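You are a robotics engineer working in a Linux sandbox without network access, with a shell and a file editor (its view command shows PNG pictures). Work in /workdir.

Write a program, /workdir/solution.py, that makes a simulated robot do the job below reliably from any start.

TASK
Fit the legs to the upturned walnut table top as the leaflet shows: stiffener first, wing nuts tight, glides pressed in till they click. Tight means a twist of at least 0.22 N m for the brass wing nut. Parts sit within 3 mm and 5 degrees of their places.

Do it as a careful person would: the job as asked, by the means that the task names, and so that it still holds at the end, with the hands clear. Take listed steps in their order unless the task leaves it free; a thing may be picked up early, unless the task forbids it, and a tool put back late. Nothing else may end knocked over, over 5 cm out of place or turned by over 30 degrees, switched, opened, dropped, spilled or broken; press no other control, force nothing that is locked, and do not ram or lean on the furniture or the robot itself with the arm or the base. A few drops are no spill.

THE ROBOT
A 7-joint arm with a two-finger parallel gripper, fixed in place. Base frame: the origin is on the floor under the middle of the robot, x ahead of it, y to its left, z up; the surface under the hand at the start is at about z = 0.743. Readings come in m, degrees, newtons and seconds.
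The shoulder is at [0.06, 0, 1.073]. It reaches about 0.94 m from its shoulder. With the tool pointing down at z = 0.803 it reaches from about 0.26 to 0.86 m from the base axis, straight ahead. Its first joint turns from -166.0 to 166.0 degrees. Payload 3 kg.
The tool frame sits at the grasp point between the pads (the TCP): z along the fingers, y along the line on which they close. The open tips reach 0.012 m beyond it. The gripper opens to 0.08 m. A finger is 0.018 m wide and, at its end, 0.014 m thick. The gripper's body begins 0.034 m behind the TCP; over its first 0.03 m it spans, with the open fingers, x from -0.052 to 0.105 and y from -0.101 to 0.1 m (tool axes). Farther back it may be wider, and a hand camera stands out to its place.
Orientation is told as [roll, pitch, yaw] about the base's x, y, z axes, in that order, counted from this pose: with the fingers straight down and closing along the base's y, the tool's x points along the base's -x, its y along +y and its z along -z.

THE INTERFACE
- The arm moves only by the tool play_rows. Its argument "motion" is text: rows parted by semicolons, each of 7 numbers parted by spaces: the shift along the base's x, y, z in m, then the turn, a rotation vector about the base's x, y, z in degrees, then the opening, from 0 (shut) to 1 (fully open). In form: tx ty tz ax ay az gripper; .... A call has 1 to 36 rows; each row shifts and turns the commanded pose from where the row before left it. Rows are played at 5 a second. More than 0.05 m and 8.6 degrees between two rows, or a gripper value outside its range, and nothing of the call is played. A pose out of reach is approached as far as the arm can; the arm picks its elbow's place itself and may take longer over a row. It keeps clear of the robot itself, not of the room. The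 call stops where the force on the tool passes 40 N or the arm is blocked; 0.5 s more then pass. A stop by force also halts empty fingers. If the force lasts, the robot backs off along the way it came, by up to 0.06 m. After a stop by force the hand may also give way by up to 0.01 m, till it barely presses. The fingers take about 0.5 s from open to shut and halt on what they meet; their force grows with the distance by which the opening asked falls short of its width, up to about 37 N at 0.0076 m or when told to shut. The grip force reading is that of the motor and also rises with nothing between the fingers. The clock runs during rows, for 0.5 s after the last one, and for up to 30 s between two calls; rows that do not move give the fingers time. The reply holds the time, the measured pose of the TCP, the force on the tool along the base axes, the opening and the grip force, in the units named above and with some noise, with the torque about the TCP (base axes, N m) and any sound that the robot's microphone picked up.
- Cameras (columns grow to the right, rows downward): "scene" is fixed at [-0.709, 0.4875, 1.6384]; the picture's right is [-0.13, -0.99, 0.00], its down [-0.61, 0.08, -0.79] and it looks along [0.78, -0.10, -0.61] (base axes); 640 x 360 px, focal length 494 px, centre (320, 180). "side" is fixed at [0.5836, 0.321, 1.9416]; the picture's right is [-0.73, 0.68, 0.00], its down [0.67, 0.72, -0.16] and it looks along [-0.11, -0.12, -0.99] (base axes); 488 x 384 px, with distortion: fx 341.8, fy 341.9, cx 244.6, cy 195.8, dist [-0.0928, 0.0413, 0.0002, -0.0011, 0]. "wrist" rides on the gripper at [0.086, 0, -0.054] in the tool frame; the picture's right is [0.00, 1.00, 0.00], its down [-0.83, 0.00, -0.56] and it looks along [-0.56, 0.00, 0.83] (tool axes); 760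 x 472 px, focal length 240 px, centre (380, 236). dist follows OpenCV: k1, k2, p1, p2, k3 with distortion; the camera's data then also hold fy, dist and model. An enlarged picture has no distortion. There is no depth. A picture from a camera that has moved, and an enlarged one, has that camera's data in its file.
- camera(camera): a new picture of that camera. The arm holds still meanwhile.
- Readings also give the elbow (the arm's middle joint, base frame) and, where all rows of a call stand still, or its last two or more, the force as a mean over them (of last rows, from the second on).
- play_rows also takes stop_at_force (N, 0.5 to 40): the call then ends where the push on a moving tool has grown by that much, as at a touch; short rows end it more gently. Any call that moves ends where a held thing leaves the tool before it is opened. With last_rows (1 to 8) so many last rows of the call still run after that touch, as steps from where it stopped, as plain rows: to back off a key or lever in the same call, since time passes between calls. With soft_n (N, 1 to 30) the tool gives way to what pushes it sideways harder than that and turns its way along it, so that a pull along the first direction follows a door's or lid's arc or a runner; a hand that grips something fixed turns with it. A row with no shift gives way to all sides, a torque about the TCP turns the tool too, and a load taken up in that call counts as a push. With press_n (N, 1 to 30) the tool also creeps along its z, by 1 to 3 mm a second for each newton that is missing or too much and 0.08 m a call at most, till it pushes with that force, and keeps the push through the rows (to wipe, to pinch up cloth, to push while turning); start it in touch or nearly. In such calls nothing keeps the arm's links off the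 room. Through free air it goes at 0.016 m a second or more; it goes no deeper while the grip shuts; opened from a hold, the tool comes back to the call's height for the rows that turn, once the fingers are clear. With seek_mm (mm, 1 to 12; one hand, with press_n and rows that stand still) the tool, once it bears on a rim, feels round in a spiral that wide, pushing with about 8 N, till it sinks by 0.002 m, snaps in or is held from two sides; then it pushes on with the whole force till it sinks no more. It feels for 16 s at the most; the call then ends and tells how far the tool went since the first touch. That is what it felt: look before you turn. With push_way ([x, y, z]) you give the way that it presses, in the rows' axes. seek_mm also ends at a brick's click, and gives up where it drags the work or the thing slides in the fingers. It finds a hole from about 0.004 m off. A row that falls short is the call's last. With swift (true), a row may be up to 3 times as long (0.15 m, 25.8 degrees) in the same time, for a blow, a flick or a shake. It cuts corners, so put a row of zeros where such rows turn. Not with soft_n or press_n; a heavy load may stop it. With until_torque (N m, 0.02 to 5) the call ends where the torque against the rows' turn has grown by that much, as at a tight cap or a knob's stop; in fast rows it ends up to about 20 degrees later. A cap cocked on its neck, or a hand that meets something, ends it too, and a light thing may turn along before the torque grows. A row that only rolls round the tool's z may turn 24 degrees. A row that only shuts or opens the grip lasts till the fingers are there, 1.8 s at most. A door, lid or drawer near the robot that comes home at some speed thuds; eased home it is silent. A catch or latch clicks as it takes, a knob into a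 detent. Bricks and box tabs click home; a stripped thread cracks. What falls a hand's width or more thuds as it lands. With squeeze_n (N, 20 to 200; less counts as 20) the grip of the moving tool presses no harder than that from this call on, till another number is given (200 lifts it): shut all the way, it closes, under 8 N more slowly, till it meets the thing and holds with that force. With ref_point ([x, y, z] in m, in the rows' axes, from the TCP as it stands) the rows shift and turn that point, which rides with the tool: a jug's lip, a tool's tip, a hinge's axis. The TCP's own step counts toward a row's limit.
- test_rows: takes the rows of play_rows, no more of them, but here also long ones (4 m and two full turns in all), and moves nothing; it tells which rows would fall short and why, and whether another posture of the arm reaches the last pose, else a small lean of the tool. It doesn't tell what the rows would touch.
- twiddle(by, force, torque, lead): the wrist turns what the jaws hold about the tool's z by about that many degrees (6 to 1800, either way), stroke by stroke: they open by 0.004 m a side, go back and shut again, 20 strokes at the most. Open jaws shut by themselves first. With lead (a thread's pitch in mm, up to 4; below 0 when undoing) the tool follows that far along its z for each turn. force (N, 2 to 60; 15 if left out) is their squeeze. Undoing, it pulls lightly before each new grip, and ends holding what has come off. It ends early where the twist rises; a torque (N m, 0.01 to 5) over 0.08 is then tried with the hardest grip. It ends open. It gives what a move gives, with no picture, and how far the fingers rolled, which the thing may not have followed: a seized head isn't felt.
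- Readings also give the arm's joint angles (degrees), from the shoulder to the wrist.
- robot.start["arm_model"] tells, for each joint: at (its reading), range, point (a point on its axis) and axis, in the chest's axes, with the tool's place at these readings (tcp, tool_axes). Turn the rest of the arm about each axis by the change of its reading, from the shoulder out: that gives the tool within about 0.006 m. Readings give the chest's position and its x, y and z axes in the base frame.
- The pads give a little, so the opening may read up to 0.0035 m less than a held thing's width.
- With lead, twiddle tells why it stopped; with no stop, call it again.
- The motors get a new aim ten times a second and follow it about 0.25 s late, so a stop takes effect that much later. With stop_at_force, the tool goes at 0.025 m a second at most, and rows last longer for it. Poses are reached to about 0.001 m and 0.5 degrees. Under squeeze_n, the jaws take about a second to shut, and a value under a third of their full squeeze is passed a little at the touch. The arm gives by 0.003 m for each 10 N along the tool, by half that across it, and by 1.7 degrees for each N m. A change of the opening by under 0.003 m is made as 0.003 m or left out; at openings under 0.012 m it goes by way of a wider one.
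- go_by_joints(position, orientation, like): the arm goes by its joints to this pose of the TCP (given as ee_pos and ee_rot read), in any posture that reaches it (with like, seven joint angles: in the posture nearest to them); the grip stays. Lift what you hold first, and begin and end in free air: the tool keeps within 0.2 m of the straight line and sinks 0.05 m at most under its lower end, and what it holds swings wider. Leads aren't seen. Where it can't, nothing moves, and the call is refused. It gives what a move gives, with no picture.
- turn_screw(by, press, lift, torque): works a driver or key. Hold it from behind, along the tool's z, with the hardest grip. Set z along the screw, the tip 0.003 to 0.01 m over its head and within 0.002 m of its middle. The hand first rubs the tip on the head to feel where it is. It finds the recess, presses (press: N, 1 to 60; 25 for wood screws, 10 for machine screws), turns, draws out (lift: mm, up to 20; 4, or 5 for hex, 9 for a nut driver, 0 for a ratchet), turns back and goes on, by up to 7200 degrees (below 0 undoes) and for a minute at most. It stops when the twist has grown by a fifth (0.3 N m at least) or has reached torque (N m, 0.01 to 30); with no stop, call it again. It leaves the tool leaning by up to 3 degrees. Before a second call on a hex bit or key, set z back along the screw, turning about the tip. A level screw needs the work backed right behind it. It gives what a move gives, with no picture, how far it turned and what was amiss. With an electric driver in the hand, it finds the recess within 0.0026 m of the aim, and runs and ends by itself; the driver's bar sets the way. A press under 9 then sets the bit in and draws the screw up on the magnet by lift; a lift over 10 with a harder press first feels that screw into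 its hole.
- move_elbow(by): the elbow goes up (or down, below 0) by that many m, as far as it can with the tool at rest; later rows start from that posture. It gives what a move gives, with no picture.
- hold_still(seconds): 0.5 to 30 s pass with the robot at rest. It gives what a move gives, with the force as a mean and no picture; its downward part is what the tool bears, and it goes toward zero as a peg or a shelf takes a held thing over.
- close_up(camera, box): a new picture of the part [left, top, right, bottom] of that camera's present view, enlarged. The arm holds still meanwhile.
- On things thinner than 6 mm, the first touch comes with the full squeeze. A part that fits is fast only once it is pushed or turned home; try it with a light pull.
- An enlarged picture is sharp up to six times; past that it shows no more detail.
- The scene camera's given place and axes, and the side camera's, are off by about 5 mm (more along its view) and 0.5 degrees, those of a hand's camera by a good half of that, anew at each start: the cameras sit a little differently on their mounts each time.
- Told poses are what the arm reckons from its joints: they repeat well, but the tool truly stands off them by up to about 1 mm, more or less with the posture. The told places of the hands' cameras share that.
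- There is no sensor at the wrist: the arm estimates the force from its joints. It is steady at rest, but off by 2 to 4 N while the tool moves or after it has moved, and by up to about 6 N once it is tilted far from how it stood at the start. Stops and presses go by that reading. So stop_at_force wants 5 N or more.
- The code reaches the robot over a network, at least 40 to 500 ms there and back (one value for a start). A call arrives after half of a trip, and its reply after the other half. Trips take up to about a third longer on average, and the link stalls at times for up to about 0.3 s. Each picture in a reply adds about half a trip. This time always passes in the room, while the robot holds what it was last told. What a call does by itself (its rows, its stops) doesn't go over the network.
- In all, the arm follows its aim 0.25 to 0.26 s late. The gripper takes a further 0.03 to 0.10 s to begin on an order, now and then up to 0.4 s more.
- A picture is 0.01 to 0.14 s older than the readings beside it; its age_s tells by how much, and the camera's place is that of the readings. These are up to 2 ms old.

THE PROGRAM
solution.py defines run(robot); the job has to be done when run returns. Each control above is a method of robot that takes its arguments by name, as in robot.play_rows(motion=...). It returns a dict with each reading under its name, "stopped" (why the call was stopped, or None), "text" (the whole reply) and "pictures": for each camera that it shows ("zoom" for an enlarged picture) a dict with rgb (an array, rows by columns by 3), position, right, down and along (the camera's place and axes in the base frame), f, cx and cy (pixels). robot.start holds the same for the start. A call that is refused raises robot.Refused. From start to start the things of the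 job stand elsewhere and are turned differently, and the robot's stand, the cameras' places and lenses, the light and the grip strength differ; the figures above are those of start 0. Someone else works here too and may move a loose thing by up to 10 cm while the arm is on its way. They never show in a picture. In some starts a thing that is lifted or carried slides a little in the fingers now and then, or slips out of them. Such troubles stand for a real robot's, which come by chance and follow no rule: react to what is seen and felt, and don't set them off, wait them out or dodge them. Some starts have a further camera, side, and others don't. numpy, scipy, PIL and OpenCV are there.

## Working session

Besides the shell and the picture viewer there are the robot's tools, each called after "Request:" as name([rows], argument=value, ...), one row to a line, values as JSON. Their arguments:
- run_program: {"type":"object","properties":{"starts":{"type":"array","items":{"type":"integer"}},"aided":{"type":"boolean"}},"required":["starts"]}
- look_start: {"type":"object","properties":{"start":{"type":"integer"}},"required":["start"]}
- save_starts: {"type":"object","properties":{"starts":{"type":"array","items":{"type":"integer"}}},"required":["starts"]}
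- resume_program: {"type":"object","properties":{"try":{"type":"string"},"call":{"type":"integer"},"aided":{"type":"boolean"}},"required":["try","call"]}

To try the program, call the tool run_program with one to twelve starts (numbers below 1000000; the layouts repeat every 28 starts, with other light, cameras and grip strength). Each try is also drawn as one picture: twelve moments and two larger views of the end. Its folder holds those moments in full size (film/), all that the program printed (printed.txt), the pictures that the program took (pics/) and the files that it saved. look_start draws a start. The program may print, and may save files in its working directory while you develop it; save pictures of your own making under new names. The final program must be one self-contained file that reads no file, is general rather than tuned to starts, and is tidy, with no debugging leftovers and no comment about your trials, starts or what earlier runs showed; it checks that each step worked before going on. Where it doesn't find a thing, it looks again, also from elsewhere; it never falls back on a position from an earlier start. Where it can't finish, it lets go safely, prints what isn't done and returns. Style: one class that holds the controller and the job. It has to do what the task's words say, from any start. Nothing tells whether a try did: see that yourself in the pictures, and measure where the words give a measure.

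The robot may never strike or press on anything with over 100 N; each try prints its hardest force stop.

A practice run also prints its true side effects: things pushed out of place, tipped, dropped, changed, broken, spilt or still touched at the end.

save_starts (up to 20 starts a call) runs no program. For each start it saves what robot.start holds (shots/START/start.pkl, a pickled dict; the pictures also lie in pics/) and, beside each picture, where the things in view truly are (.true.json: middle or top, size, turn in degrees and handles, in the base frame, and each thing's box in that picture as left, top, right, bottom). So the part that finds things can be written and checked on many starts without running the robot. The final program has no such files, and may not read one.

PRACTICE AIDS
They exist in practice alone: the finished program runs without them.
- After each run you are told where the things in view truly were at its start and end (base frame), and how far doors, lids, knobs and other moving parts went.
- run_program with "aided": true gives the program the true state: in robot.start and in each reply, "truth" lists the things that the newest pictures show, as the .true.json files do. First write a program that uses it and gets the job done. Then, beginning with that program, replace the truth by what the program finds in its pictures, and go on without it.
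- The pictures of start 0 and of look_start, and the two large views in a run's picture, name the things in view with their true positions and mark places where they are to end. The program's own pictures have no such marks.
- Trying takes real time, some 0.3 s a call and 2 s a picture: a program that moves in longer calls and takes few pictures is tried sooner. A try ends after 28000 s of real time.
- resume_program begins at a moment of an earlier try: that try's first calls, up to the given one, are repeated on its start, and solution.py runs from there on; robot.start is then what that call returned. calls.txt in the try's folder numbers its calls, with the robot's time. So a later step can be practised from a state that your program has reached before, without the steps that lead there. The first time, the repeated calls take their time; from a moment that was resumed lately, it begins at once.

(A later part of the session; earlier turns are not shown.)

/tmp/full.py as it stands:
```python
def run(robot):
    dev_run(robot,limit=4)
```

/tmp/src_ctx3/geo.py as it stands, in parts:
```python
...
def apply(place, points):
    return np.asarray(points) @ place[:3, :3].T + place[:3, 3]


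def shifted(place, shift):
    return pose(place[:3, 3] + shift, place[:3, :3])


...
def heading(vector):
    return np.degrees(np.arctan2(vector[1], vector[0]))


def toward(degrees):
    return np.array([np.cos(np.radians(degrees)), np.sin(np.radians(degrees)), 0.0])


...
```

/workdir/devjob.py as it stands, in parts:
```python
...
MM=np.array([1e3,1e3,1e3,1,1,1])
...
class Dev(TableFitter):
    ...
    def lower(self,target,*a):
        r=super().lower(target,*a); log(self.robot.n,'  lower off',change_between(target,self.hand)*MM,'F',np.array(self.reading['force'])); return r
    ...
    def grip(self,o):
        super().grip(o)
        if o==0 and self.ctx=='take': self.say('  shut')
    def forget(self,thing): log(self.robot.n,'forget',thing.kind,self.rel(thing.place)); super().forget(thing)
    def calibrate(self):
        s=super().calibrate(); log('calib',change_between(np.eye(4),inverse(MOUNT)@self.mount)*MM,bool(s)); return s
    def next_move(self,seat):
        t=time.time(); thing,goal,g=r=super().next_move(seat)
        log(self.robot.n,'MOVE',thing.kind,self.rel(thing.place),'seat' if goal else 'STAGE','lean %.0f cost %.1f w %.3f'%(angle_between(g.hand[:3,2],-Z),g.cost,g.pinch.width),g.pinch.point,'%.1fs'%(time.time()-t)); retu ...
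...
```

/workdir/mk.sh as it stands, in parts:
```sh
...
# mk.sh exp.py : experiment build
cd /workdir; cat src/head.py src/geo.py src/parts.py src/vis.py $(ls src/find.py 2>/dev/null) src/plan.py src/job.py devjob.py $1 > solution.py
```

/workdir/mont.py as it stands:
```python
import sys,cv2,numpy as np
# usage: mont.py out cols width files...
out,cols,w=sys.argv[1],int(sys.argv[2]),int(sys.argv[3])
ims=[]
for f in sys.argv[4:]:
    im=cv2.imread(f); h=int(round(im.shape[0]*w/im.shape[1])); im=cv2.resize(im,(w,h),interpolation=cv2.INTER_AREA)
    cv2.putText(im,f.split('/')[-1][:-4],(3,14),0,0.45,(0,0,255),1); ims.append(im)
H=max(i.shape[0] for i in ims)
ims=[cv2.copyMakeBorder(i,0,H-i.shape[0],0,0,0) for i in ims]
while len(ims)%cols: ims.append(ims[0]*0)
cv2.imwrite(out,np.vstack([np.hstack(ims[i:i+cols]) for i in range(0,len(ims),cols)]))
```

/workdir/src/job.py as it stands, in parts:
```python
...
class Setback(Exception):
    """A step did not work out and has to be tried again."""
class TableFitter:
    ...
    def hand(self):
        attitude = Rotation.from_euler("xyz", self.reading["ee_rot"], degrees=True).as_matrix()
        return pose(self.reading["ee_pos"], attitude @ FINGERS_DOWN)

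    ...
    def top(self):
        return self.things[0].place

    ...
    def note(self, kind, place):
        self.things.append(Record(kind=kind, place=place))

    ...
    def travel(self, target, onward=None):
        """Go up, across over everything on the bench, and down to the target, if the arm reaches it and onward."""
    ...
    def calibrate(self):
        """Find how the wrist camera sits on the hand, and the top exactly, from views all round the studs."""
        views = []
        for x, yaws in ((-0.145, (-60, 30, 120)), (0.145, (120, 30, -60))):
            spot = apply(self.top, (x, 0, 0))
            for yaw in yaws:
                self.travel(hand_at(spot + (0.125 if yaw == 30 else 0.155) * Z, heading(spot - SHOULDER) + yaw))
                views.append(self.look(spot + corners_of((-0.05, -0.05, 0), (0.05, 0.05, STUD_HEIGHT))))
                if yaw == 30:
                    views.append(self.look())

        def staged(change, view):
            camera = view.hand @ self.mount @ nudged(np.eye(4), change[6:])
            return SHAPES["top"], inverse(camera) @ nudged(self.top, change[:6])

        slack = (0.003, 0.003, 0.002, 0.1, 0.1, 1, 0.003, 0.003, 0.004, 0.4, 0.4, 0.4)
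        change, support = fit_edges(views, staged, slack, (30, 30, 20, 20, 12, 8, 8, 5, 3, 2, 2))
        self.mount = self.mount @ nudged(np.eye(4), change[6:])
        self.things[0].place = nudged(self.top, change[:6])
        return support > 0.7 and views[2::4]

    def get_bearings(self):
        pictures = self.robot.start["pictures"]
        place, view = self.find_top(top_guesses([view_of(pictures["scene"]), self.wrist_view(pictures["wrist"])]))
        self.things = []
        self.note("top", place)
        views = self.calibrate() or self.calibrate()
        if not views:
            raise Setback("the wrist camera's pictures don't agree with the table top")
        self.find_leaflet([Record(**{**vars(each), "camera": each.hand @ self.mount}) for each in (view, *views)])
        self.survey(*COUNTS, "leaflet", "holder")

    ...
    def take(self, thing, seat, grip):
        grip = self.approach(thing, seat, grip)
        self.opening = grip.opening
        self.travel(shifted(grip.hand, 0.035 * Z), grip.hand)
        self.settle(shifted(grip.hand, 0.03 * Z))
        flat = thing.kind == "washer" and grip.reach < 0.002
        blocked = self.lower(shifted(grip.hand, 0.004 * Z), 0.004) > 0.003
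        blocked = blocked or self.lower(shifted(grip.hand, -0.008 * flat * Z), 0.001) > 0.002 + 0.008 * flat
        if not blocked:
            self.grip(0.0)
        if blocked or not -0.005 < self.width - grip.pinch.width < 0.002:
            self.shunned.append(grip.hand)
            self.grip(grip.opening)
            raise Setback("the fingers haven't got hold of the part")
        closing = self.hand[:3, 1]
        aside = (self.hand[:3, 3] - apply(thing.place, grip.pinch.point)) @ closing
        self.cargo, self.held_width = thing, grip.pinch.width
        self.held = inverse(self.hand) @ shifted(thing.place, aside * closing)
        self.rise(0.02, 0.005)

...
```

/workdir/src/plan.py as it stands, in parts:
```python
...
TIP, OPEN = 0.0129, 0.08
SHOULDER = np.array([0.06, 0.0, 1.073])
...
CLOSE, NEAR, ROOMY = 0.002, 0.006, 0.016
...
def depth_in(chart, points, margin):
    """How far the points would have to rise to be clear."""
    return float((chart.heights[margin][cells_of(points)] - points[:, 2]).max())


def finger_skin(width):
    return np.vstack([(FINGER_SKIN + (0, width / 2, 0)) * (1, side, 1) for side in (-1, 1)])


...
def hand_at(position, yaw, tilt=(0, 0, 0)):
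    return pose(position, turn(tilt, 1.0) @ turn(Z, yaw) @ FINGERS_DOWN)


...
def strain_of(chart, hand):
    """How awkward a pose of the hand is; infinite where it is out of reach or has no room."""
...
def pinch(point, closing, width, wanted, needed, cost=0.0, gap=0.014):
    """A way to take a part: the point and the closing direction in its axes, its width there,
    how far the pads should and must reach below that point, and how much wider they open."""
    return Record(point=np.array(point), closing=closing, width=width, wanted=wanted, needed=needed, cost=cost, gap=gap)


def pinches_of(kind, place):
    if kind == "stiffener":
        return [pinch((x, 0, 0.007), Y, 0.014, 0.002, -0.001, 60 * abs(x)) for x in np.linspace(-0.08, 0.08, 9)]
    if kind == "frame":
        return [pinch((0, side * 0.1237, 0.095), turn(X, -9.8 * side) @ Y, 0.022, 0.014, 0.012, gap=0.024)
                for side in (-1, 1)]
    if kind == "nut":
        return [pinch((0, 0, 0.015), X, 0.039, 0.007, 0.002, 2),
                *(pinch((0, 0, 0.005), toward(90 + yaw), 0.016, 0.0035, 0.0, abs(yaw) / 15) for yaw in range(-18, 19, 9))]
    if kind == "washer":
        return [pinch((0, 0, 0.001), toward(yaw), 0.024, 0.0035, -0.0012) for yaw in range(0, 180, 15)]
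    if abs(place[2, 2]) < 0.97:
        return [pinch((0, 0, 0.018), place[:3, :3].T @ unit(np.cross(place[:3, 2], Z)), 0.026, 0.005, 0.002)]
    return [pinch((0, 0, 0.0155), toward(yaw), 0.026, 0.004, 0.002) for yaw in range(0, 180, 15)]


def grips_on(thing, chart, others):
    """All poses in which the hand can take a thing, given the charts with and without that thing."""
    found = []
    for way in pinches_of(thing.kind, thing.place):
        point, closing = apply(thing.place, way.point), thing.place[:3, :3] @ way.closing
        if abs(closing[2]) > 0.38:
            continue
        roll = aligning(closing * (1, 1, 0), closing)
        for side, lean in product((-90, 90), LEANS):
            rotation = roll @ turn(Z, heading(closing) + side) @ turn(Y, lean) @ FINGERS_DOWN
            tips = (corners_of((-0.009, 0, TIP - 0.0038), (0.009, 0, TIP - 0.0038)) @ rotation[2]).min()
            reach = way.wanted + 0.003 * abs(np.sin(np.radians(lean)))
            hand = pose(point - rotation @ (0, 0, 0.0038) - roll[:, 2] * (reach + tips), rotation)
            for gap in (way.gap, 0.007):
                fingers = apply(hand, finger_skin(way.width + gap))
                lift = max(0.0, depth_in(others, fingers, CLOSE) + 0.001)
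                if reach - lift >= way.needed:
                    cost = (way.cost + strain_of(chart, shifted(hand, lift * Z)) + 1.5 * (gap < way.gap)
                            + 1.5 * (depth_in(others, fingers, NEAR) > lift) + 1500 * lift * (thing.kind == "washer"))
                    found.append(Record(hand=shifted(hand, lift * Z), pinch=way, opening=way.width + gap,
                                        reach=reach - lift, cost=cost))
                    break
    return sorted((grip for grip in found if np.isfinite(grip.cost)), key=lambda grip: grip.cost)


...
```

```bash
cd /workdir; python - <<'E'
s=open('src/job.py').read()
s=s.replace('''    def calibrate(self):
        """Find how the wrist camera sits on the hand, and the top exactly, from views all round the studs."""
        views = []
''','''    def feel_top(self):
        """Touch the top with the fingertips to learn its height."""
        spot = apply(self.top, (0, -0.06, TIP + 0.012))
        self.opening = 0.02
        self.travel(hand_at(spot, heading(spot - SHOULDER)))
        if self.lower(shifted(self.aim, -0.03 * Z), 0.001) < 0.003:
            raise Setback("the fingers haven't met the table top")
        self.top[2, 3] = self.hand[2, 3] - TIP
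        self.opening = OPEN

    def calibrate(self):
        """Find how the wrist camera sits on the hand, and the top exactly, from views all round the studs."""
        views = []
''')
s=s.replace("slack = (0.003, 0.003, 0.002, 0.1, 0.1, 1, 0.003, 0.003, 0.004, 0.4, 0.4, 0.4)","slack = (0.003, 0.003, 0, 0.1, 0.1, 1, 0.003, 0.003, 0.004, 0.4, 0.4, 0.4)")
s=s.replace('''        self.note("top", place)
        views =''','''        self.note("top", place)
        self.feel_top()
        views =''')
s=s.replace('''        if not blocked:
            self.grip(0.0)
''','''        if not blocked:
            self.grip(grip.pinch.width + 0.004)
            self.grip(0.0)
''')
open('src/job.py','w').write(s)
s=open('src/plan.py').read()
s=s.replace("toward(yaw), 0.024, 0.0035, -0.0012)","toward(yaw), 0.024, 0.006, -0.0012)")
s=s.replace('''                fingers = apply(hand, finger_skin(way.width + gap))
''','''                fingers = apply(hand, np.vstack([finger_skin(way.width + gap), finger_skin(way.width - 0.002)]))
''')
s=s.replace('''                    cost = (way.cost + strain_of(chart, shifted(hand, lift * Z)) + 1.5 * (gap < way.gap)
                            + 1.5 * (depth_in(others, fingers, NEAR) > lift) + 1500 * lift * (thing.kind == "washer"))
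''','''                    cost = (way.cost + strain_of(chart, shifted(hand, lift * Z)) + 1.5 * (gap < way.gap)
                            + 1.5 * (depth_in(others, fingers, NEAR) > lift)
                            + (reach - lift < 0.003) * (thing.kind == "washer") * (6 + abs(lean) / 3))
''')
open('src/plan.py','w').write(s)
s=open('devjob.py').read()
s=s.replace("MM),bool(s))","MM),bool(s))").replace("self.mount)*MM,bool(s));","self.mount)*MM,bool(s),self.top[:3,3]*1e3);")
open('devjob.py','w').write(s)
E
sed -i 's/limit=4/limit=5/' /tmp/full.py; ./mk.sh /tmp/full.py; cat /tmp/plansim.py; timeout 500 python /tmp/plansim.py 2 4 8 | cut -c1-200 | grep -i "washer\|fail\|no " | head -30
```

```text
exec(open('/workdir/dev.py').read())
import sys,copy
L=pickle.load(open('/workdir/layouts.pkl','rb'))
def sim(th,verbose=True):
    top=th[0].place; bench=top[2,3]-TOP_HEIGHT
    wall=np.array([(x,y,0.6) for x in (-0.655,0.655) for y in np.arange(-0.2,0.5,0.002)])
    def chart(*wo): return chart_of([apply(t.place,SKINS[t.kind]) for t in th if not any(t is w for w in wo)]+[apply(top,wall)],bench,[])
    seats=seats_in_order(); out=[]; near=hand_at((0.4,0,1),0)
    for seat in seats:
        sp=(seat.host.part.place if seat.host else top)@seat.place
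        for k in range(5):
            t0=time.time()
            loose=sorted([t for t in th if t.kind==seat.kind and not any(s.part is t for s in seats)],key=lambda t:np.linalg.norm(t.place[:3,3]-sp[:3,3]))
            ch=chart(); g=None
            for t in loose:
                g=best_grip(t,ch,chart(t),drops_into(t.kind,sp),near,0.003)
                if g: break
            if g:
                t.place=sp; seat.part=t; out.append('%s%.0f/%.1f%s'%(seat.kind[0],angle_between(g.hand[:3,2],-Z),g.cost,'w'*(g.pinch.width>0.03))+('(%.0fs)'%(time.time()-t0) if time.time()-t0>3 else '')); break
            for t in loose:
                o=chart(t); dr=drops_onto(t,top,o); g=best_grip(t,ch,o,dr,near,0.003)
                if g: break
            if g:
                held=inverse(g.hand)@t.place; d=best_drop(o,held,g.pinch.width,dr(held)); out.append('STAGE-%s%.0f/%.1f->tilt%.0f'%(t.kind[0],angle_between(g.hand[:3,2],-Z),g.cost,tilt_of(d.place))+('(%.0fs)'%(time.time()-t0) if time.time()-t0>3 else '')); t.place=d.place
                if tilt_of(t.place)>92 and tilt_of(t.place)<110: t.place=resting(t.kind,turn(unit(np.cross(t.place[:3,2],Z)),tilt_of(t.place)-90)@t.place[:3,:3],middle_of(t),top[2,3])
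            else:
                out.append('FAIL-%s%s'%(seat.kind,[(inverse(top)@t.place)[:2,3].round(2).tolist() for t in loose])); t=loose[0]; t.place=sp; seat.part=t; break
    return ' '.join(out)
if __name__=='__main__':
    for s in map(int,sys.argv[1:]):
        t=time.time(); print(s,sim(L[s]),'%.0fs'%(time.time()-t),flush=True)
```

```bash
cd /workdir; timeout 500 python /tmp/plansim.py 2 4 8 | cut -c1-300
```

```text
2 s10/3.5 f10/2.8 f10/2.9 w10/2.7 w10/2.6 w10/2.7 w10/2.6 n0/0.9 n10/2.7 n0/0.7 n0/0.6 g0/0.1 g0/0.9 g0/0.2 g0/0.4 4s
4 s0/1.4 f10/2.9 f10/3.1 w10/2.8 w10/2.7 w10/2.8 w10/2.7 n0/1.0 n20/2.8 n0/0.7 n30/5.1w g38/8.7 g20/2.2 g0/0.3 g0/0.3 4s
8 s20/2.2 f10/2.9 f10/3.0 w10/2.8 w10/2.8 w10/2.8 w10/2.7 n0/0.8 n0/0.8 n30/8.7w n0/0.7 g10/1.2 g0/0.3 g0/0.4 g10/1.3 4s
```

Request:
run_program(starts=[2,3])

```text
start 2: the program ran to its end; ended at 434 s after 305 calls; force stops 3, the hardest at 47 N; side effects: none; picture: runs/025_start2/film.png
truly, at the start (base frame, m): steel stiffener middle [0.576, -0.378, 0.747], turned 8.0 degrees; steel leg frame middle [0.491, 0.252, 0.8], turned -96.0 degrees; steel leg frame middle [0.452, -0.293, 0.8], turned -89.0 degrees; wide washer middle [0.41, 0.332, 0.767], turned -90.0 degrees; wide washer middle [0.47, 0.332, 0.767], turned -90.0 degrees; wide washer middle [0.53, 0.332, 0.767], turned -90.0 degrees; wide washer middle [0.59, 0.332, 0.767], turned -90.0 degrees; brass wing nut middle [0.466, -0.502, 0.75], turned -39.0 degrees; white glide middle [0.71, 0.395, 0.75], turned 121.0 degrees; brass wing nut middle [0.589, -0.48, 0.75], turned -17.0 degrees; white glide middle [0.321, 0.309, 0.75], turned 0.0 degrees; brass wing nut middle [0.615, -0.302, 0.75], turned 90.0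 degrees; white glide middle [0.346, 0.368, 0.75], turned -92.0 degrees; brass wing nut middle [0.691, -0.27, 0.75], turned 123.0 degrees; white glide middle [0.59, 0.471, 0.75], turned 146.0 degrees; walnut table top middle [0.5, -0.02, 0.766], turned -90.0 degrees
truly, at the end (base frame, m): steel stiffener middle [0.5, -0.019, 0.764], turned 90.0 degrees; steel leg frame middle [0.65, -0.011, 0.831], turned 176.0 degrees; steel leg frame middle [0.582, -0.038, 0.791], turned -20.0 degrees; wide washer middle [0.41, 0.332, 0.767], turned -90.0 degrees; wide washer middle [0.47, 0.332, 0.767], turned -90.0 degrees; wide washer middle [0.53, 0.332, 0.767], turned -90.0 degrees; wide washer middle [0.59, 0.332, 0.767], turned -90.0 degrees; brass wing nut middle [0.466, -0.502, 0.75], turned -39.0 degrees; white glide middle [0.71, 0.395, 0.75], turned 121.0 degrees; brass wing nut middle [0.589, -0.48, 0.75], turned -17.0 degrees; white glide middle [0.321, 0.309, 0.75], turned 0.0 degrees; brass wing nut middle [0.615, -0.302, 0.75], turned 90.0 degrees; white glide middle [0.346, 0.368, 0.75], turned -92.0 degrees; brass wing nut middle [0.691, -0.27, 0.75], turned 123.0 degrees; white glide middle [0.59, 0.471, 0.75], turned 146.0 degrees; walnut table top middle [0.5, -0.02, 0.766], turned -90.0 degrees
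Setback: the part isn't in its seat
Setback: stopped in row 7: the force on the tool passed its limit at 40 N (the readings are from after the stop); the commanded pose is now the measured one
Setback: stopped in row 8: the force on the tool passed its limit at 45 N (the readings are from after the stop); the commanded pose is now the measured one
Setback: stopped in row 8: the force on the tool passed its limit at 47 N (the readings are from after the stop); the commanded pose is now the measured one
Setback: the part has slipped out of the fingers
Setback: the part hasn't stayed where it was set down
t call last):
  File "solution.py", line 1691, in dev_run
    try: c.work()
         ~~~~~~^^
  File "solution.py", line 1569, in work
    ready = ready and self.persist(lambda: self.advance(seat), lambda: seat.done)
                      ~~~~~~~~~~~~^^^^^^^^^^^^^^^^^^^^^^^^^^^^^^^^^^^^^^^^^^^^^^^
  File "solution.py", line 1556, in persist
    self.recover()
    ~~~~~~~~~~~~^^
  File "solution.py", line 1679, in recover
    if self.setbacks>self.limit: raise SystemError('too many setbacks')
                                 ^^^^^^^^^^^^^^^^^^^^^^^^^^^^^^^^^^^^^^
SystemError: too many setbacks

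calls 305 setbacks 6 332s

start 3: the program ran to its end; ended at 331 s after 212 calls; force stops 0; side effects: tb washer2 is still touched; picture: runs/025_start3/film.png
truly, at the start (base frame, m): steel stiffener middle [0.636, 0.063, 0.747], turned 47.0 degrees; steel leg frame middle [0.204, 0.487, 0.8], turned -46.0 degrees; steel leg frame middle [0.592, 0.127, 0.8], turned -43.0 degrees; wide washer middle [0.088, 0.477, 0.767], turned -45.0 degrees; wide washer middle [0.131, 0.52, 0.767], turned -45.0 degrees; wide washer middle [0.173, 0.562, 0.767], turned -45.0 degrees; wide washer middle [0.216, 0.604, 0.767], turned -45.0 degrees; brass wing nut middle [0.733, 0.081, 0.75], turned -71.0 degrees; white glide middle [0.386, 0.643, 0.75], turned -109.0 degrees; brass wing nut middle [0.579, -0.072, 0.75], turned 100.0 degrees; white glide middle [0.179, 0.262, 0.75], turned -158.0 degrees; brass wing nut middle [0.779, 0.022, 0.75], turned 157.0 degrees; white glide middle [0.101, 0.695, 0.75], turned 118.0 degrees; brass wing nut middle [0.806, 0.273, 0.75], turned -134.0 degrees; white glide middle [0.359, 0.728, 0.75], turned 171.0 degrees; fittings holder middle [0.132, 0.561, 0.753], turned -45.0 degrees
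truly, at the end (base frame, m): steel stiffener middle [0.403, 0.304, 0.764], turned 135.0 degrees; steel leg frame middle [0.3, 0.405, 0.831], turned -45.0 degrees; steel leg frame middle [0.505, 0.201, 0.831], turned -45.0 degrees; wide washer middle [0.088, 0.477, 0.767], turned -45.0 degrees; wide washer middle [0.273, 0.378, 0.776], turned -15.0 degrees; wide washer middle [0.329, 0.434, 0.812], turned -15.0 degrees; wide washer middle [0.216, 0.604, 0.767], turned -45.0 degrees; brass wing nut middle [0.733, 0.081, 0.75], turned -71.0 degrees; white glide middle [0.386, 0.643, 0.75], turned -109.0 degrees; brass wing nut middle [0.579, -0.072, 0.75], turned 100.0 degrees; white glide middle [0.478, 0.378, 0.781], turned -113.0 degrees; brass wing nut middle [0.779, 0.022, 0.75], turned 157.0 degrees; white glide middle [0.101, 0.695, 0.75], turned 118.0 degrees; brass wing nut middle [0.806, 0.273, 0.75], turned -134.0 degrees; white glide middle [0.359, 0.728, 0.75], turned 171.0 degrees; walnut table top middle [0.403, 0.304, 0.766], turned -45.0 degrees
Setback: there is no room to let go of the part as it is held
Setback: there is no room to let go of the part as it is held
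Setback: there is no room to let go of the part as it is held
Setback: there is no room to let go of the part as it is held
Setback: there is no room to let go of the part as it is held
Setback: there is no room to let go of the part as it is held
t call last):
  File "solution.py", line 1691, in dev_run
    try: c.work()
         ~~~~~~^^
  File "solution.py", line 1569, in work
    ready = ready and self.persist(lambda: self.advance(seat), lambda: seat.done)
                      ~~~~~~~~~~~~^^^^^^^^^^^^^^^^^^^^^^^^^^^^^^^^^^^^^^^^^^^^^^^
  File "solution.py", line 1556, in persist
    self.recover()
    ~~~~~~~~~~~~^^
  File "solution.py", line 1679, in recover
    if self.setbacks>self.limit: raise SystemError('too many setbacks')
                                 ^^^^^^^^^^^^^^^^^^^^^^^^^^^^^^^^^^^^^^
SystemError: too many setbacks

calls 212 setbacks 6 231s
```

```bash
cd /workdir; cut -c1-210 runs/025_start2/log.txt | grep -v "^  \|^Trace\|^$" | sed -n '1,200p' | grep -v " scan "
```

```text
4     top OK [502.3 -16.9 773. ] yaw 90 tilt 0.0 sup 0.94 shown 0.00 ovl 0.00
5 test every row is in reach
7 STOP pos [442.  -17.3 783.4] lag [0. 0. 0. 0. 0. 0.] F [-0.4  1.  -0.4] T [-0.11  0.02  0.11] w 0.0198 stopped in row 19: the force on the tool changed by as much as was asked; the commanded pose now lies on 
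7   lower off [-0.3 -0.3 15.5 -0.  -0.1  0. ] F [-0.4  1.  -0.4]
calib [-2.61 -2.46  1.89  0.24 -0.03  0.06] True [500.1  -19.95 770.5 ]
27    find_leaflet leaflet OK [-52.3 231.3 -30.6] yaw -15 tilt 0.0 sup 0.95 shown 0.52 ovl 0.83 | 2nd leaflet 0.77 0.76 tilt 0
27 >> survey t=22
48    find_holder holder OK [-380.9   -0.6  -31.3] yaw -0 tilt 0.0 sup 0.85 shown 0.73 ovl 0.77
56 MOVE stiffener [357.7  75.2 -30.9] yaw 99 tilt 0.0 seat lean 10 cost 3.5 w 0.014 [-0.04  0.    0.01] 0.3s
56 >> take stiffener stiffener t=60
62    refind stiffener OK [358.2  75.6 -30.6] yaw 98 tilt 0.0 sup 0.89 shown 1.00 ovl 0.70 | 2nd stiffener 0.59 0.64 tilt 0
66   lower off [-0.73  0.04  0.14  0.18  0.13 -0.05] F [-0.4  0.5 -1.1]
67   lower off [-0.53 -0.26  0.04  0.18  0.13 -0.05] F [-1.8  2.   0.5]
69   shut pos [ 535.  -384.2  758.5] lag [-0.6  -0.2   0.    0.15  0.09 -0.02] F [-1.46  2.41  0.36] T [-0.26 -0.28  0.21] w 0.0138  
70 >> insert stiffener t=71
74    check_cargo stiffener OK slip [-0.12 -0.01 -0.38 -0.13 -0.26  0.08] sup 0.90 shown 0.66 ovl 0.80 | 2nd stiffener 0.54 0.81 tilt 3
74   host top [-0.17  0.09  0.04 -0.    0.    0.01] sup 0.78
76   lower off [-0.07  0.43  0.53 -0.14  0.02 -0.03] F [-0.1  0.2 -4.8]
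78    check_cargo stiffener OK slip [ 0.24 -0.05 -0.41  0.13  0.51 -0.02] sup 0.91 shown 0.66 ovl 0.83 | 2nd stiffener 0.61 0.79 tilt 3
83    check_cargo stiffener OK slip [-0.1   0.01  0.19  0.1  -0.23 -0.01] sup 0.93 shown 0.69 ovl 0.93 | 2nd stiffener 0.70 0.83 tilt 2
83   host top [-0.11 -0.39  0.13  0.   -0.   -0.01] sup 0.75
85   lower off [ 0.45 -0.17  0.61  0.68 -0.11  0.  ] F [-2.2 -0.2 -2.1]
87    check_cargo stiffener OK slip [-0.14 -0.04 -0.1   0.14 -0.33 -0.02] sup 0.93 shown 0.67 ovl 0.96 | 2nd stiffener 0.59 0.95 tilt 1
92    check_cargo stiffener OK slip [-0.08  0.02 -0.02  0.02 -0.17 -0.03] sup 0.90 shown 0.66 ovl 0.75 | 2nd stiffener 0.58 0.71 tilt 3
92   host top [-0.26  0.54  0.17 -0.    0.    0.02] sup 0.78
95   lower off [-0.35 -0.17 -0.53 -0.01  0.23 -0.03] F [-3.   1.7 -4.2]
97    check_cargo stiffener OK slip [ 0.28 -0.05 -0.2  -0.03  0.61  0.03] sup 0.89 shown 0.67 ovl 0.86 | 2nd stiffener 0.55 0.82 tilt 3
103    refind stiffener OK [  0.   -1.3 -10.6] yaw 180 tilt 0.0 sup 0.93 shown 1.00 ovl 0.69 | 2nd stiffener 0.91 0.71 tilt 0
103 SETBACK in insert the part isn't in its seat
103 >> recover t=102
106 >> survey t=104
106 MOVE frame [274.1 -48.5 -31.3] yaw 1 tilt 0.1 STAGE lean 10 cost 4.0 w 0.022 [0.   0.12 0.1 ] 0.7s
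106 >> take frame t=105
112    refind frame OK [273.6 -48.2 -30.5] yaw 1 tilt 0.1 sup 0.96 shown 0.79 ovl 0.80 | 2nd frame 0.32 0.60 tilt 0
116   lower off [-0.02  0.22 -0.16 -0.1   0.06 -0.05] F [-0.7  1.4  0.4]
117   lower off [-0.12  0.32  0.44 -0.1   0.06 -0.05] F [0.1 1.3 0.1]
119   shut pos [ 575.4 -291.2  834.2] lag [ 0.    0.4   0.3  -0.09  0.2  -0.07] F [0.03 1.38 0.48] T [-0.07  0.01  0.15] w 0.0215  
120 >> set_down t=115
125    check_cargo frame OK slip [-0.01 -1.37  0.97  0.64 -0.06 -0.02] sup 0.91 shown 0.49 ovl 0.92
128   lower off [-0.62 -0.33  0.78  0.07 -0.04 -0.06] F [-0.4  1.  -6.2]
132    refind frame OK [  -1.9 -104.7    0.7] yaw -90 tilt 0.1 sup 0.92 shown 0.89 ovl 0.89 | 2nd frame 0.51 0.81 tilt 0
132 MOVE frame [  -1.9 -104.7    0.7] yaw -90 tilt 0.1 STAGE lean 10 cost 3.5 w 0.022 [0.   0.12 0.1 ] 0.6s
132 >> take frame t=130
138    refind frame OK [  -2.  -104.8    0.5] yaw -90 tilt 0.2 sup 0.96 shown 0.75 ovl 0.91 | 2nd frame 0.45 0.45 tilt 0
143   lower off [ 0.29  0.11  0.15  0.03 -0.   -0.07] F [0.4 1.  0. ]
144   lower off [ 0.29  0.31  0.55  0.03 -0.   -0.07] F [ 0.3 -0.1 -1. ]
146   shut pos [ 395.  -141.4  865.2] lag [ 0.3   0.2   0.5  -0.    0.01 -0.03] F [ 0.23 -0.27 -0.85] T [0.13 0.06 0.12] w 0.0215  
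147 >> set_down t=142
152    check_cargo frame OK slip [ 0.22 -0.84  0.3   0.38  0.05  0.03] sup 0.91 shown 0.50 ovl 0.92
155   lower off [ 0.34 -0.33  0.31  0.16 -0.   -0.1 ] F [-0.2  0.7 -3.4]
159    refind frame OK [  -2.  -103.8    0.6] yaw -90 tilt 0.1 sup 0.93 shown 0.88 ovl 0.89 | 2nd frame 0.49 0.81 tilt 0
159 MOVE frame [  -2.  -103.8    0.6] yaw -90 tilt 0.1 STAGE lean 10 cost 3.5 w 0.022 [0.   0.12 0.1 ] 0.6s
159 >> take frame t=157
165    refind frame OK [  -1.8 -104.2    0.5] yaw -90 tilt 0.1 sup 0.95 shown 0.75 ovl 0.91 | 2nd frame 0.41 0.44 tilt 0
169   lower off [-0.44 -0.14  0.44 -0.02  0.2  -0.16] F [ 0.3  0.4 -0.3]
170   lower off [-0.44 -0.14  0.24 -0.02  0.2  -0.16] F [-1.   1.6  0.2]
172   shut pos [ 395.7 -141.6  865.2] lag [-0.4   0.    0.2   0.1   0.21 -0.14] F [-0.76  1.75  0.4 ] T [-0.25  0.04 -0.01] w 0.0215  
173 >> set_down t=170
178    check_cargo frame OK slip [-0.22 -0.75  0.51  0.33 -0.14  0.15] sup 0.92 shown 0.49 ovl 0.92
181 STOP pos [ 394.2 -143.9  865.4] lag [0. 0. 0. 0. 0. 0.] F [-0.2  0.1 -6.4] T [-0.53  0.03  0.13] w 0.0217 stopped in row 12: the force on the tool changed by as much as was asked; the commanded pose now lie
181   lower off [-0.9  -0.44  0.45 -0.03  0.11 -0.13] F [-0.2  0.1 -6.4]
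185    refind frame OK [  -1.3 -106.     0.6] yaw -90 tilt 0.2 sup 0.93 shown 0.87 ovl 0.89 | 2nd frame 0.46 0.77 tilt 0
185 MOVE frame [  -1.3 -106.     0.6] yaw -90 tilt 0.2 STAGE lean 10 cost 3.5 w 0.022 [0.   0.12 0.1 ] 0.6s
185 >> take frame t=185
191    refind frame OK [  -1.4 -105.7    0.7] yaw -90 tilt 0.1 sup 0.95 shown 0.74 ovl 0.91 | 2nd frame 0.44 0.44 tilt 0
195   lower off [-0.55 -0.28 -0.06  0.02  0.1  -0.12] F [-0.6 -0.1 -0.9]
196   lower off [-0.55 -0.28 -0.26  0.02  0.1  -0.12] F [ 0.1  0.1 -0.8]
198   shut pos [ 394.  -142.2  864.8] lag [-0.6 -0.2 -0.3 -0.   0.1 -0.1] F [-0.05 -0.19 -0.68] T [0.04 0.03 0.15] w 0.0215  
199 >> set_down t=197
204    check_cargo frame NO slip [12.41 -0.79  8.23  0.3   7.2   0.36] sup 0.31 shown 0.51 ovl 0.80 | 2nd frame 0.30 0.81 tilt 5
206 STOP pos [ 395.2 -144.7  895.6] lag [0. 0. 0. 0. 0. 0.] F [-1.1  2.6  1. ] T [-0.27  0.01  0.  ] w 0.023 stopped in row 7: the force on the tool passed its limit at 40 N (the readings are from after the sto
206 SETBACK in set_down stopped in row 7: the force on the tool passed its limit at 40 N (the readings are from after the stop); the commanded pose is now the measured one
206 >> recover t=206
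206 >> set_down t=206
211    check_cargo frame NO slip [15.8  -0.21  7.05  0.08 10.92  1.67] sup 0.38 shown 0.36 ovl 0.80 | 2nd frame 0.35 0.84 tilt 3
213 STOP pos [ 606.7 -144.4  895.7] lag [0. 0. 0. 0. 0. 0.] F [-8.75  4.24 41.31] T [-0.21 -0.02  0.04] w 0.023 stopped in row 8: the force on the tool passed its limit at 45 N (the readings are from after the 
213 SETBACK in set_down stopped in row 8: the force on the tool passed its limit at 45 N (the readings are from after the stop); the commanded pose is now the measured one
213 >> recover t=215
213 >> set_down t=215
218    check_cargo frame NO slip [17.38  3.    0.36 -1.44 10.92  0.73] sup 0.29 shown 0.34 ovl 0.81 | 2nd frame 0.28 0.86 tilt 4
220 STOP pos [606.6 -78.4 895.3] lag [0. 0. 0. 0. 0. 0.] F [-8.33 -0.8  40.21] T [-0.15  0.01 -0.01] w 0.023 stopped in row 8: the force on the tool passed its limit at 47 N (the readings are from after the sto
220 SETBACK in set_down stopped in row 8: the force on the tool passed its limit at 47 N (the readings are from after the stop); the commanded pose is now the measured one
220 >> recover t=224
220 >> set_down t=224
222 forget frame [-68.6 -33.5  36.7] yaw -40 tilt 7.7
222 LOST pos [547.5 -28.3 914.6] lag [0. 0. 0. 0. 0. 0.] F [-0.2  1.1 -0.2] T [-0.04  0.06 -0.01] w 0.0 stopped in row 10: the held thing left the tool; the commanded pose is now the measured one 
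222 SETBACK in set_down the part has slipped out of the fingers
222 >> recover t=226
227 >> survey t=232
277 MOVE frame [-272.9   -9.7  -31.6] yaw 174 tilt 0.0 STAGE lean 10 cost 3.7 w 0.022 [0.   0.12 0.1 ] 0.6s
277 >> take frame t=301
285    refind frame OK [-271.9   -9.4  -30.7] yaw 174 tilt 0.2 sup 0.83 shown 0.80 ovl 0.77 | 2nd frame 0.47 0.63 tilt 0
289   lower off [ 0.18 -0.27 -0.02 -0.19  0.07  0.12] F [-0.8  2.2  0.5]
290   lower off [-0.02 -0.37  0.08 -0.19  0.07  0.12] F [0.9 1.7 0.3]
292   shut pos [367.6 265.2 833.7] lag [-0.1  -0.4   0.1  -0.21  0.05 -0.01] F [0.56 1.89 0.72] T [-0.27  0.31  0.07] w 0.0215  
293 >> set_down t=317
298    check_cargo frame NO slip [-23.05   5.72  -0.36  -2.78  -7.59  -0.42] sup 0.30 shown 0.30 ovl 0.81 | 2nd frame 0.27 0.81 tilt 12
301 STOP pos [605.8 109.2 876.6] lag [0. 0. 0. 0. 0. 0.] F [ 0.7  2.3 -5.1] T [0.32 0.19 0.32] w 0.0217 stopped in row 7: the force on the tool changed by as much as was asked; the commanded pose now lies on th
301   lower off [ 1.1   5.63 11.73  0.54 -1.59  0.44] F [ 0.7  2.3 -5.1]
305    refind frame NO [ -8.6 143.    0.4] yaw 90 tilt 0.1 sup 0.46 shown 0.66 ovl 0.75 | 2nd frame 0.44 0.71 tilt 0
305 forget frame [ -6.5 109.7  11.1] yaw 90 tilt 1.7
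305 SETBACK in set_down the part hasn't stayed where it was set down
SystemError: too many setbacks
END
```

View /workdir/runs/025_start2/film.png

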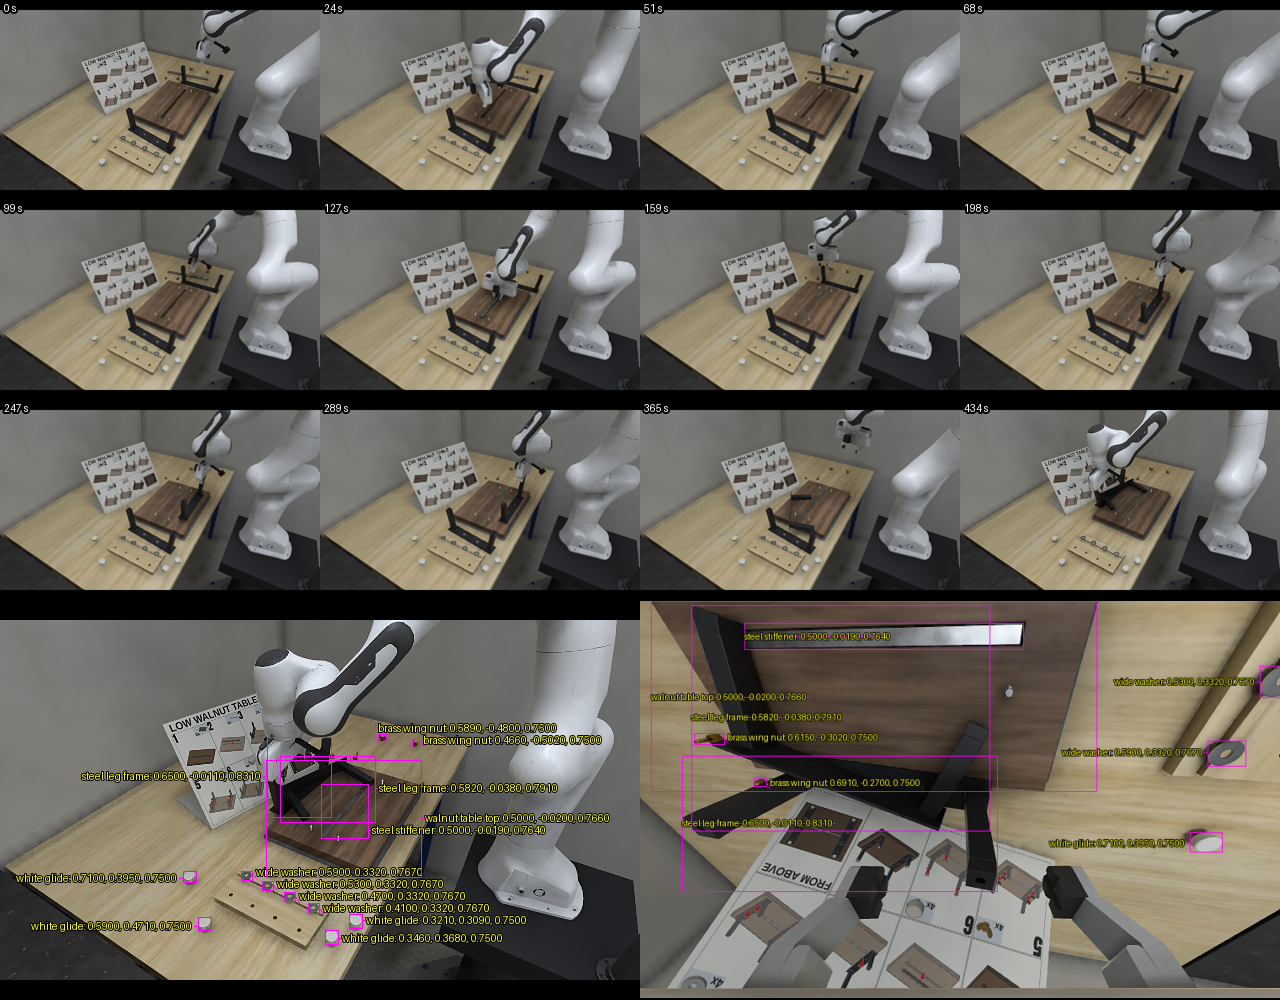

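```bash
cd /workdir; python mont.py /tmp/a.png 3 560 runs/025_start2/dbg/{0103*,0178*,0204*,0211*,0218*,0298*}.jpg; cut -c1-210 runs/025_start3/log.txt | grep -v "^  \|^Trace\|^$" | grep -v " scan \|lower off\|>> take" | sed -n '1,200p'
```

```text
4     top OK [403.3 302.3 770.8] yaw 135 tilt 0.0 sup 0.96 shown 0.00 ovl 0.00
5 test every row is in reach
7 STOP pos [360.4 260.  783.2] lag [0. 0. 0. 0. 0. 0.] F [-1.1  0.4  1.4] T [-0.11 -0.13  0.03] w 0.0201 stopped in row 16: the force on the tool changed by as much as was asked; the commanded pose now lies on 
calib [ 1.82  1.76  1.49  0.27 -0.08  0.15] True [402.9  304.09 770.3 ]
27    find_leaflet leaflet OK [ 54.9 239.6 -30.6] yaw 9 tilt 0.0 sup 0.99 shown 0.50 ovl 0.82 | 2nd leaflet 0.93 0.82 tilt 0
27 >> survey t=22
47    find_holder holder OK [-373.6  -10.3  -31.2] yaw -0 tilt 0.0 sup 0.81 shown 0.73 ovl 0.64
57 MOVE stiffener [335.7  -6.5 -30.6] yaw 92 tilt 0.0 seat lean 0 cost 0.0 w 0.014 [0.   0.   0.01] 0.4s
63    refind stiffener OK [335.2  -5.6 -30.9] yaw 92 tilt 0.0 sup 0.92 shown 1.00 ovl 0.71 | 2nd stiffener 0.62 0.66 tilt 0
71   shut pos [636.4  62.6 756.5] lag [ 0.5  -0.4  -0.8   0.04  0.25 -0.  ] F [-1.24  0.9   1.7 ] T [-0.47 -0.06 -0.11] w 0.0139  
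72 >> insert stiffener t=74
76    check_cargo stiffener OK slip [ 0.11 -0.06  0.83  0.07  0.38  0.08] sup 0.88 shown 0.34 ovl 0.93
76   host top [ 0.13  0.15  0.21  0.   -0.   -0.01] sup 0.92
81    check_cargo stiffener OK slip [ 0.04 -0.01  0.1  -0.    0.14  0.02] sup 0.91 shown 0.33 ovl 0.92
87    refind stiffener OK [  0.4   0.1 -13.7] yaw -180 tilt 0.0 sup 0.91 shown 1.00 ovl 0.70 | 2nd stiffener 0.79 0.68 tilt 0
87 MOVE glide [-129.3 -188.5  -31. ] yaw 45 tilt 0.1 STAGE lean 10 cost 2.9 w 0.026 [0.   0.   0.02] 3.3s
93    refind glide OK [-128.8 -188.   -30.4] yaw 45 tilt 0.3 sup 0.78 shown 1.00 ovl 0.96 | 2nd glide 0.41 0.76 tilt 48
103   shut pos [179.9 262.8 765.2] lag [ 0.6  -0.2   0.    0.06 -0.09 -0.19] F [-0.71  0.63  1.98] T [-0.04 -0.26  0.12] w 0.0248  
104 >> set_down t=104
107    check_cargo glide OK slip [ 0.1  -0.47 -0.52  1.35  0.08  0.27] sup 0.84 shown 0.74 ovl 0.26
114    refind glide OK [  0.2 105.1   0.4] yaw 45 tilt 0.1 sup 0.84 shown 1.00 ovl 0.89 | 2nd glide 0.43 0.86 tilt 49
114 MOVE frame [-270.8  -11.2  -31.1] yaw -1 tilt 0.1 seat lean 10 cost 2.6 w 0.022 [0.   0.12 0.1 ] 2.8s
120    refind frame OK [-270.3  -11.3  -30.5] yaw -1 tilt 0.1 sup 0.95 shown 0.82 ovl 0.71 | 2nd frame 0.55 0.69 tilt 0
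127   shut pos [292.5 574.1 833.5] lag [-0.5   1.2  -0.   -0.03  0.15  0.1 ] F [ 0.03 -0.46  1.59] T [-0.06 -0.04  0.02] w 0.0218  
128 >> insert frame t=127
133    check_cargo frame OK slip [ 0.04 -0.36 -0.11  0.23  0.01  0.04] sup 0.93 shown 0.61 ovl 0.71
133   host top [-0.13 -0.04  0.04  0.   -0.    0.01] sup 0.72
138    check_cargo frame OK slip [-0.   -0.14 -0.01  0.07 -0.11 -0.02] sup 0.96 shown 0.52 ovl 0.71
142    refind frame OK [-144.4   -1.2    0.9] yaw 0 tilt 0.1 sup 0.97 shown 0.84 ovl 0.74 | 2nd frame 0.59 0.72 tilt 0
142 MOVE frame [259.8   7.9 -31. ] yaw 2 tilt 0.0 seat lean 10 cost 2.6 w 0.022 [0.   0.12 0.1 ] 2.9s
148    refind frame OK [259.    8.3 -30.3] yaw 2 tilt 0.1 sup 0.94 shown 0.77 ovl 0.75 | 2nd frame 0.40 0.60 tilt 0
155   shut pos [676.9 217.1 834. ] lag [ 1.   -0.2   0.3  -0.02 -0.13  0.1 ] F [-0.57 -1.46  1.8 ] T [ 0.21 -0.15  0.12] w 0.0218  
156 >> insert frame t=165
161    check_cargo frame OK slip [ 0.32 -0.76  0.51  0.41 -0.07 -0.02] sup 0.90 shown 0.57 ovl 0.70
161   host top [-0.59  1.05 -0.05  0.    0.   -0.05] sup 0.98
166    check_cargo frame OK slip [ 0.1  -0.19  0.02  0.1  -0.05  0.01] sup 0.92 shown 0.49 ovl 0.71
170    refind frame OK [144.9  -0.8   0.5] yaw -0 tilt 0.0 sup 0.93 shown 0.83 ovl 0.72 | 2nd frame 0.62 0.70 tilt 0
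170 MOVE washer [-346.   -40.1   -5.3] yaw 45 tilt 0.2 seat lean 0 cost 3.3 w 0.024 [0. 0. 0.] 0.5s
176    refind washer OK [-345.2  -39.7   -4.9] yaw 45 tilt 0.7 sup 0.85 shown 1.00 ovl 0.80 | 2nd washer 0.45 0.77 tilt 0
183   shut pos [130.9 520.2 777.1] lag [-0.2  -0.6  -0.2   0.24  0.23  0.35] F [-0.5   1.02  2.19] T [-0.13 -0.16  0.18] w 0.0221  
184 >> insert washer t=201
187    check_cargo washer OK slip [ 0.56 -0.08 -0.35  0.96  0.65  0.18] sup 0.90 shown 0.62 ovl 0.29 | 2nd washer 0.62 0.28 tilt 4
187   host top [ 0.07  0.01  0.04 -0.    0.    0.01] sup 0.93
191    check_cargo washer OK slip [ 0.36  0.01 -0.27  0.2   0.36  0.05] sup 0.93 shown 0.43 ovl 0.72 | 2nd washer 0.41 0.72 tilt 4
195    refind washer OK [-144.6  -39.9    4.6] yaw 75 tilt 0.6 sup 1.00 shown 0.62 ovl 0.84 | 2nd washer 0.61 0.79 tilt 1
195 MOVE washer [-344.9   19.7   -4.7] yaw 45 tilt 0.1 seat lean 0 cost 3.2 w 0.024 [0. 0. 0.] 0.5s
201    refind washer OK [-344.6   19.9   -4.6] yaw 45 tilt 0.2 sup 0.81 shown 1.00 ovl 0.79 | 2nd washer 0.46 0.77 tilt 0
208   shut pos [173.7 561.7 773.7] lag [ 0.3  -0.2  -0.   -0.05  0.13  0.25] F [-0.91 -0.38  0.81] T [ 0.06 -0.22 -0.03] w 0.0224  
209 >> insert washer t=226
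212    check_cargo washer OK slip [ 0.14  0.02 -0.42  1.88  0.64  0.  ] sup 0.95 shown 0.45 ovl 0.75 | 2nd washer 0.68 0.74 tilt 1
212 SETBACK in line_up there is no room to let go of the part as it is held
212 >> recover t=231
212 >> set_down t=231
212 SETBACK in set_down there is no room to let go of the part as it is held
212 >> recover t=231
212 >> set_down t=231
212 SETBACK in set_down there is no room to let go of the part as it is held
212 >> recover t=231
212 >> set_down t=231
212 SETBACK in set_down there is no room to let go of the part as it is held
212 >> recover t=231
212 >> set_down t=231
212 SETBACK in set_down there is no room to let go of the part as it is held
212 >> recover t=231
212 >> set_down t=231
212 SETBACK in set_down there is no room to let go of the part as it is held
SystemError: too many setbacks
END
```

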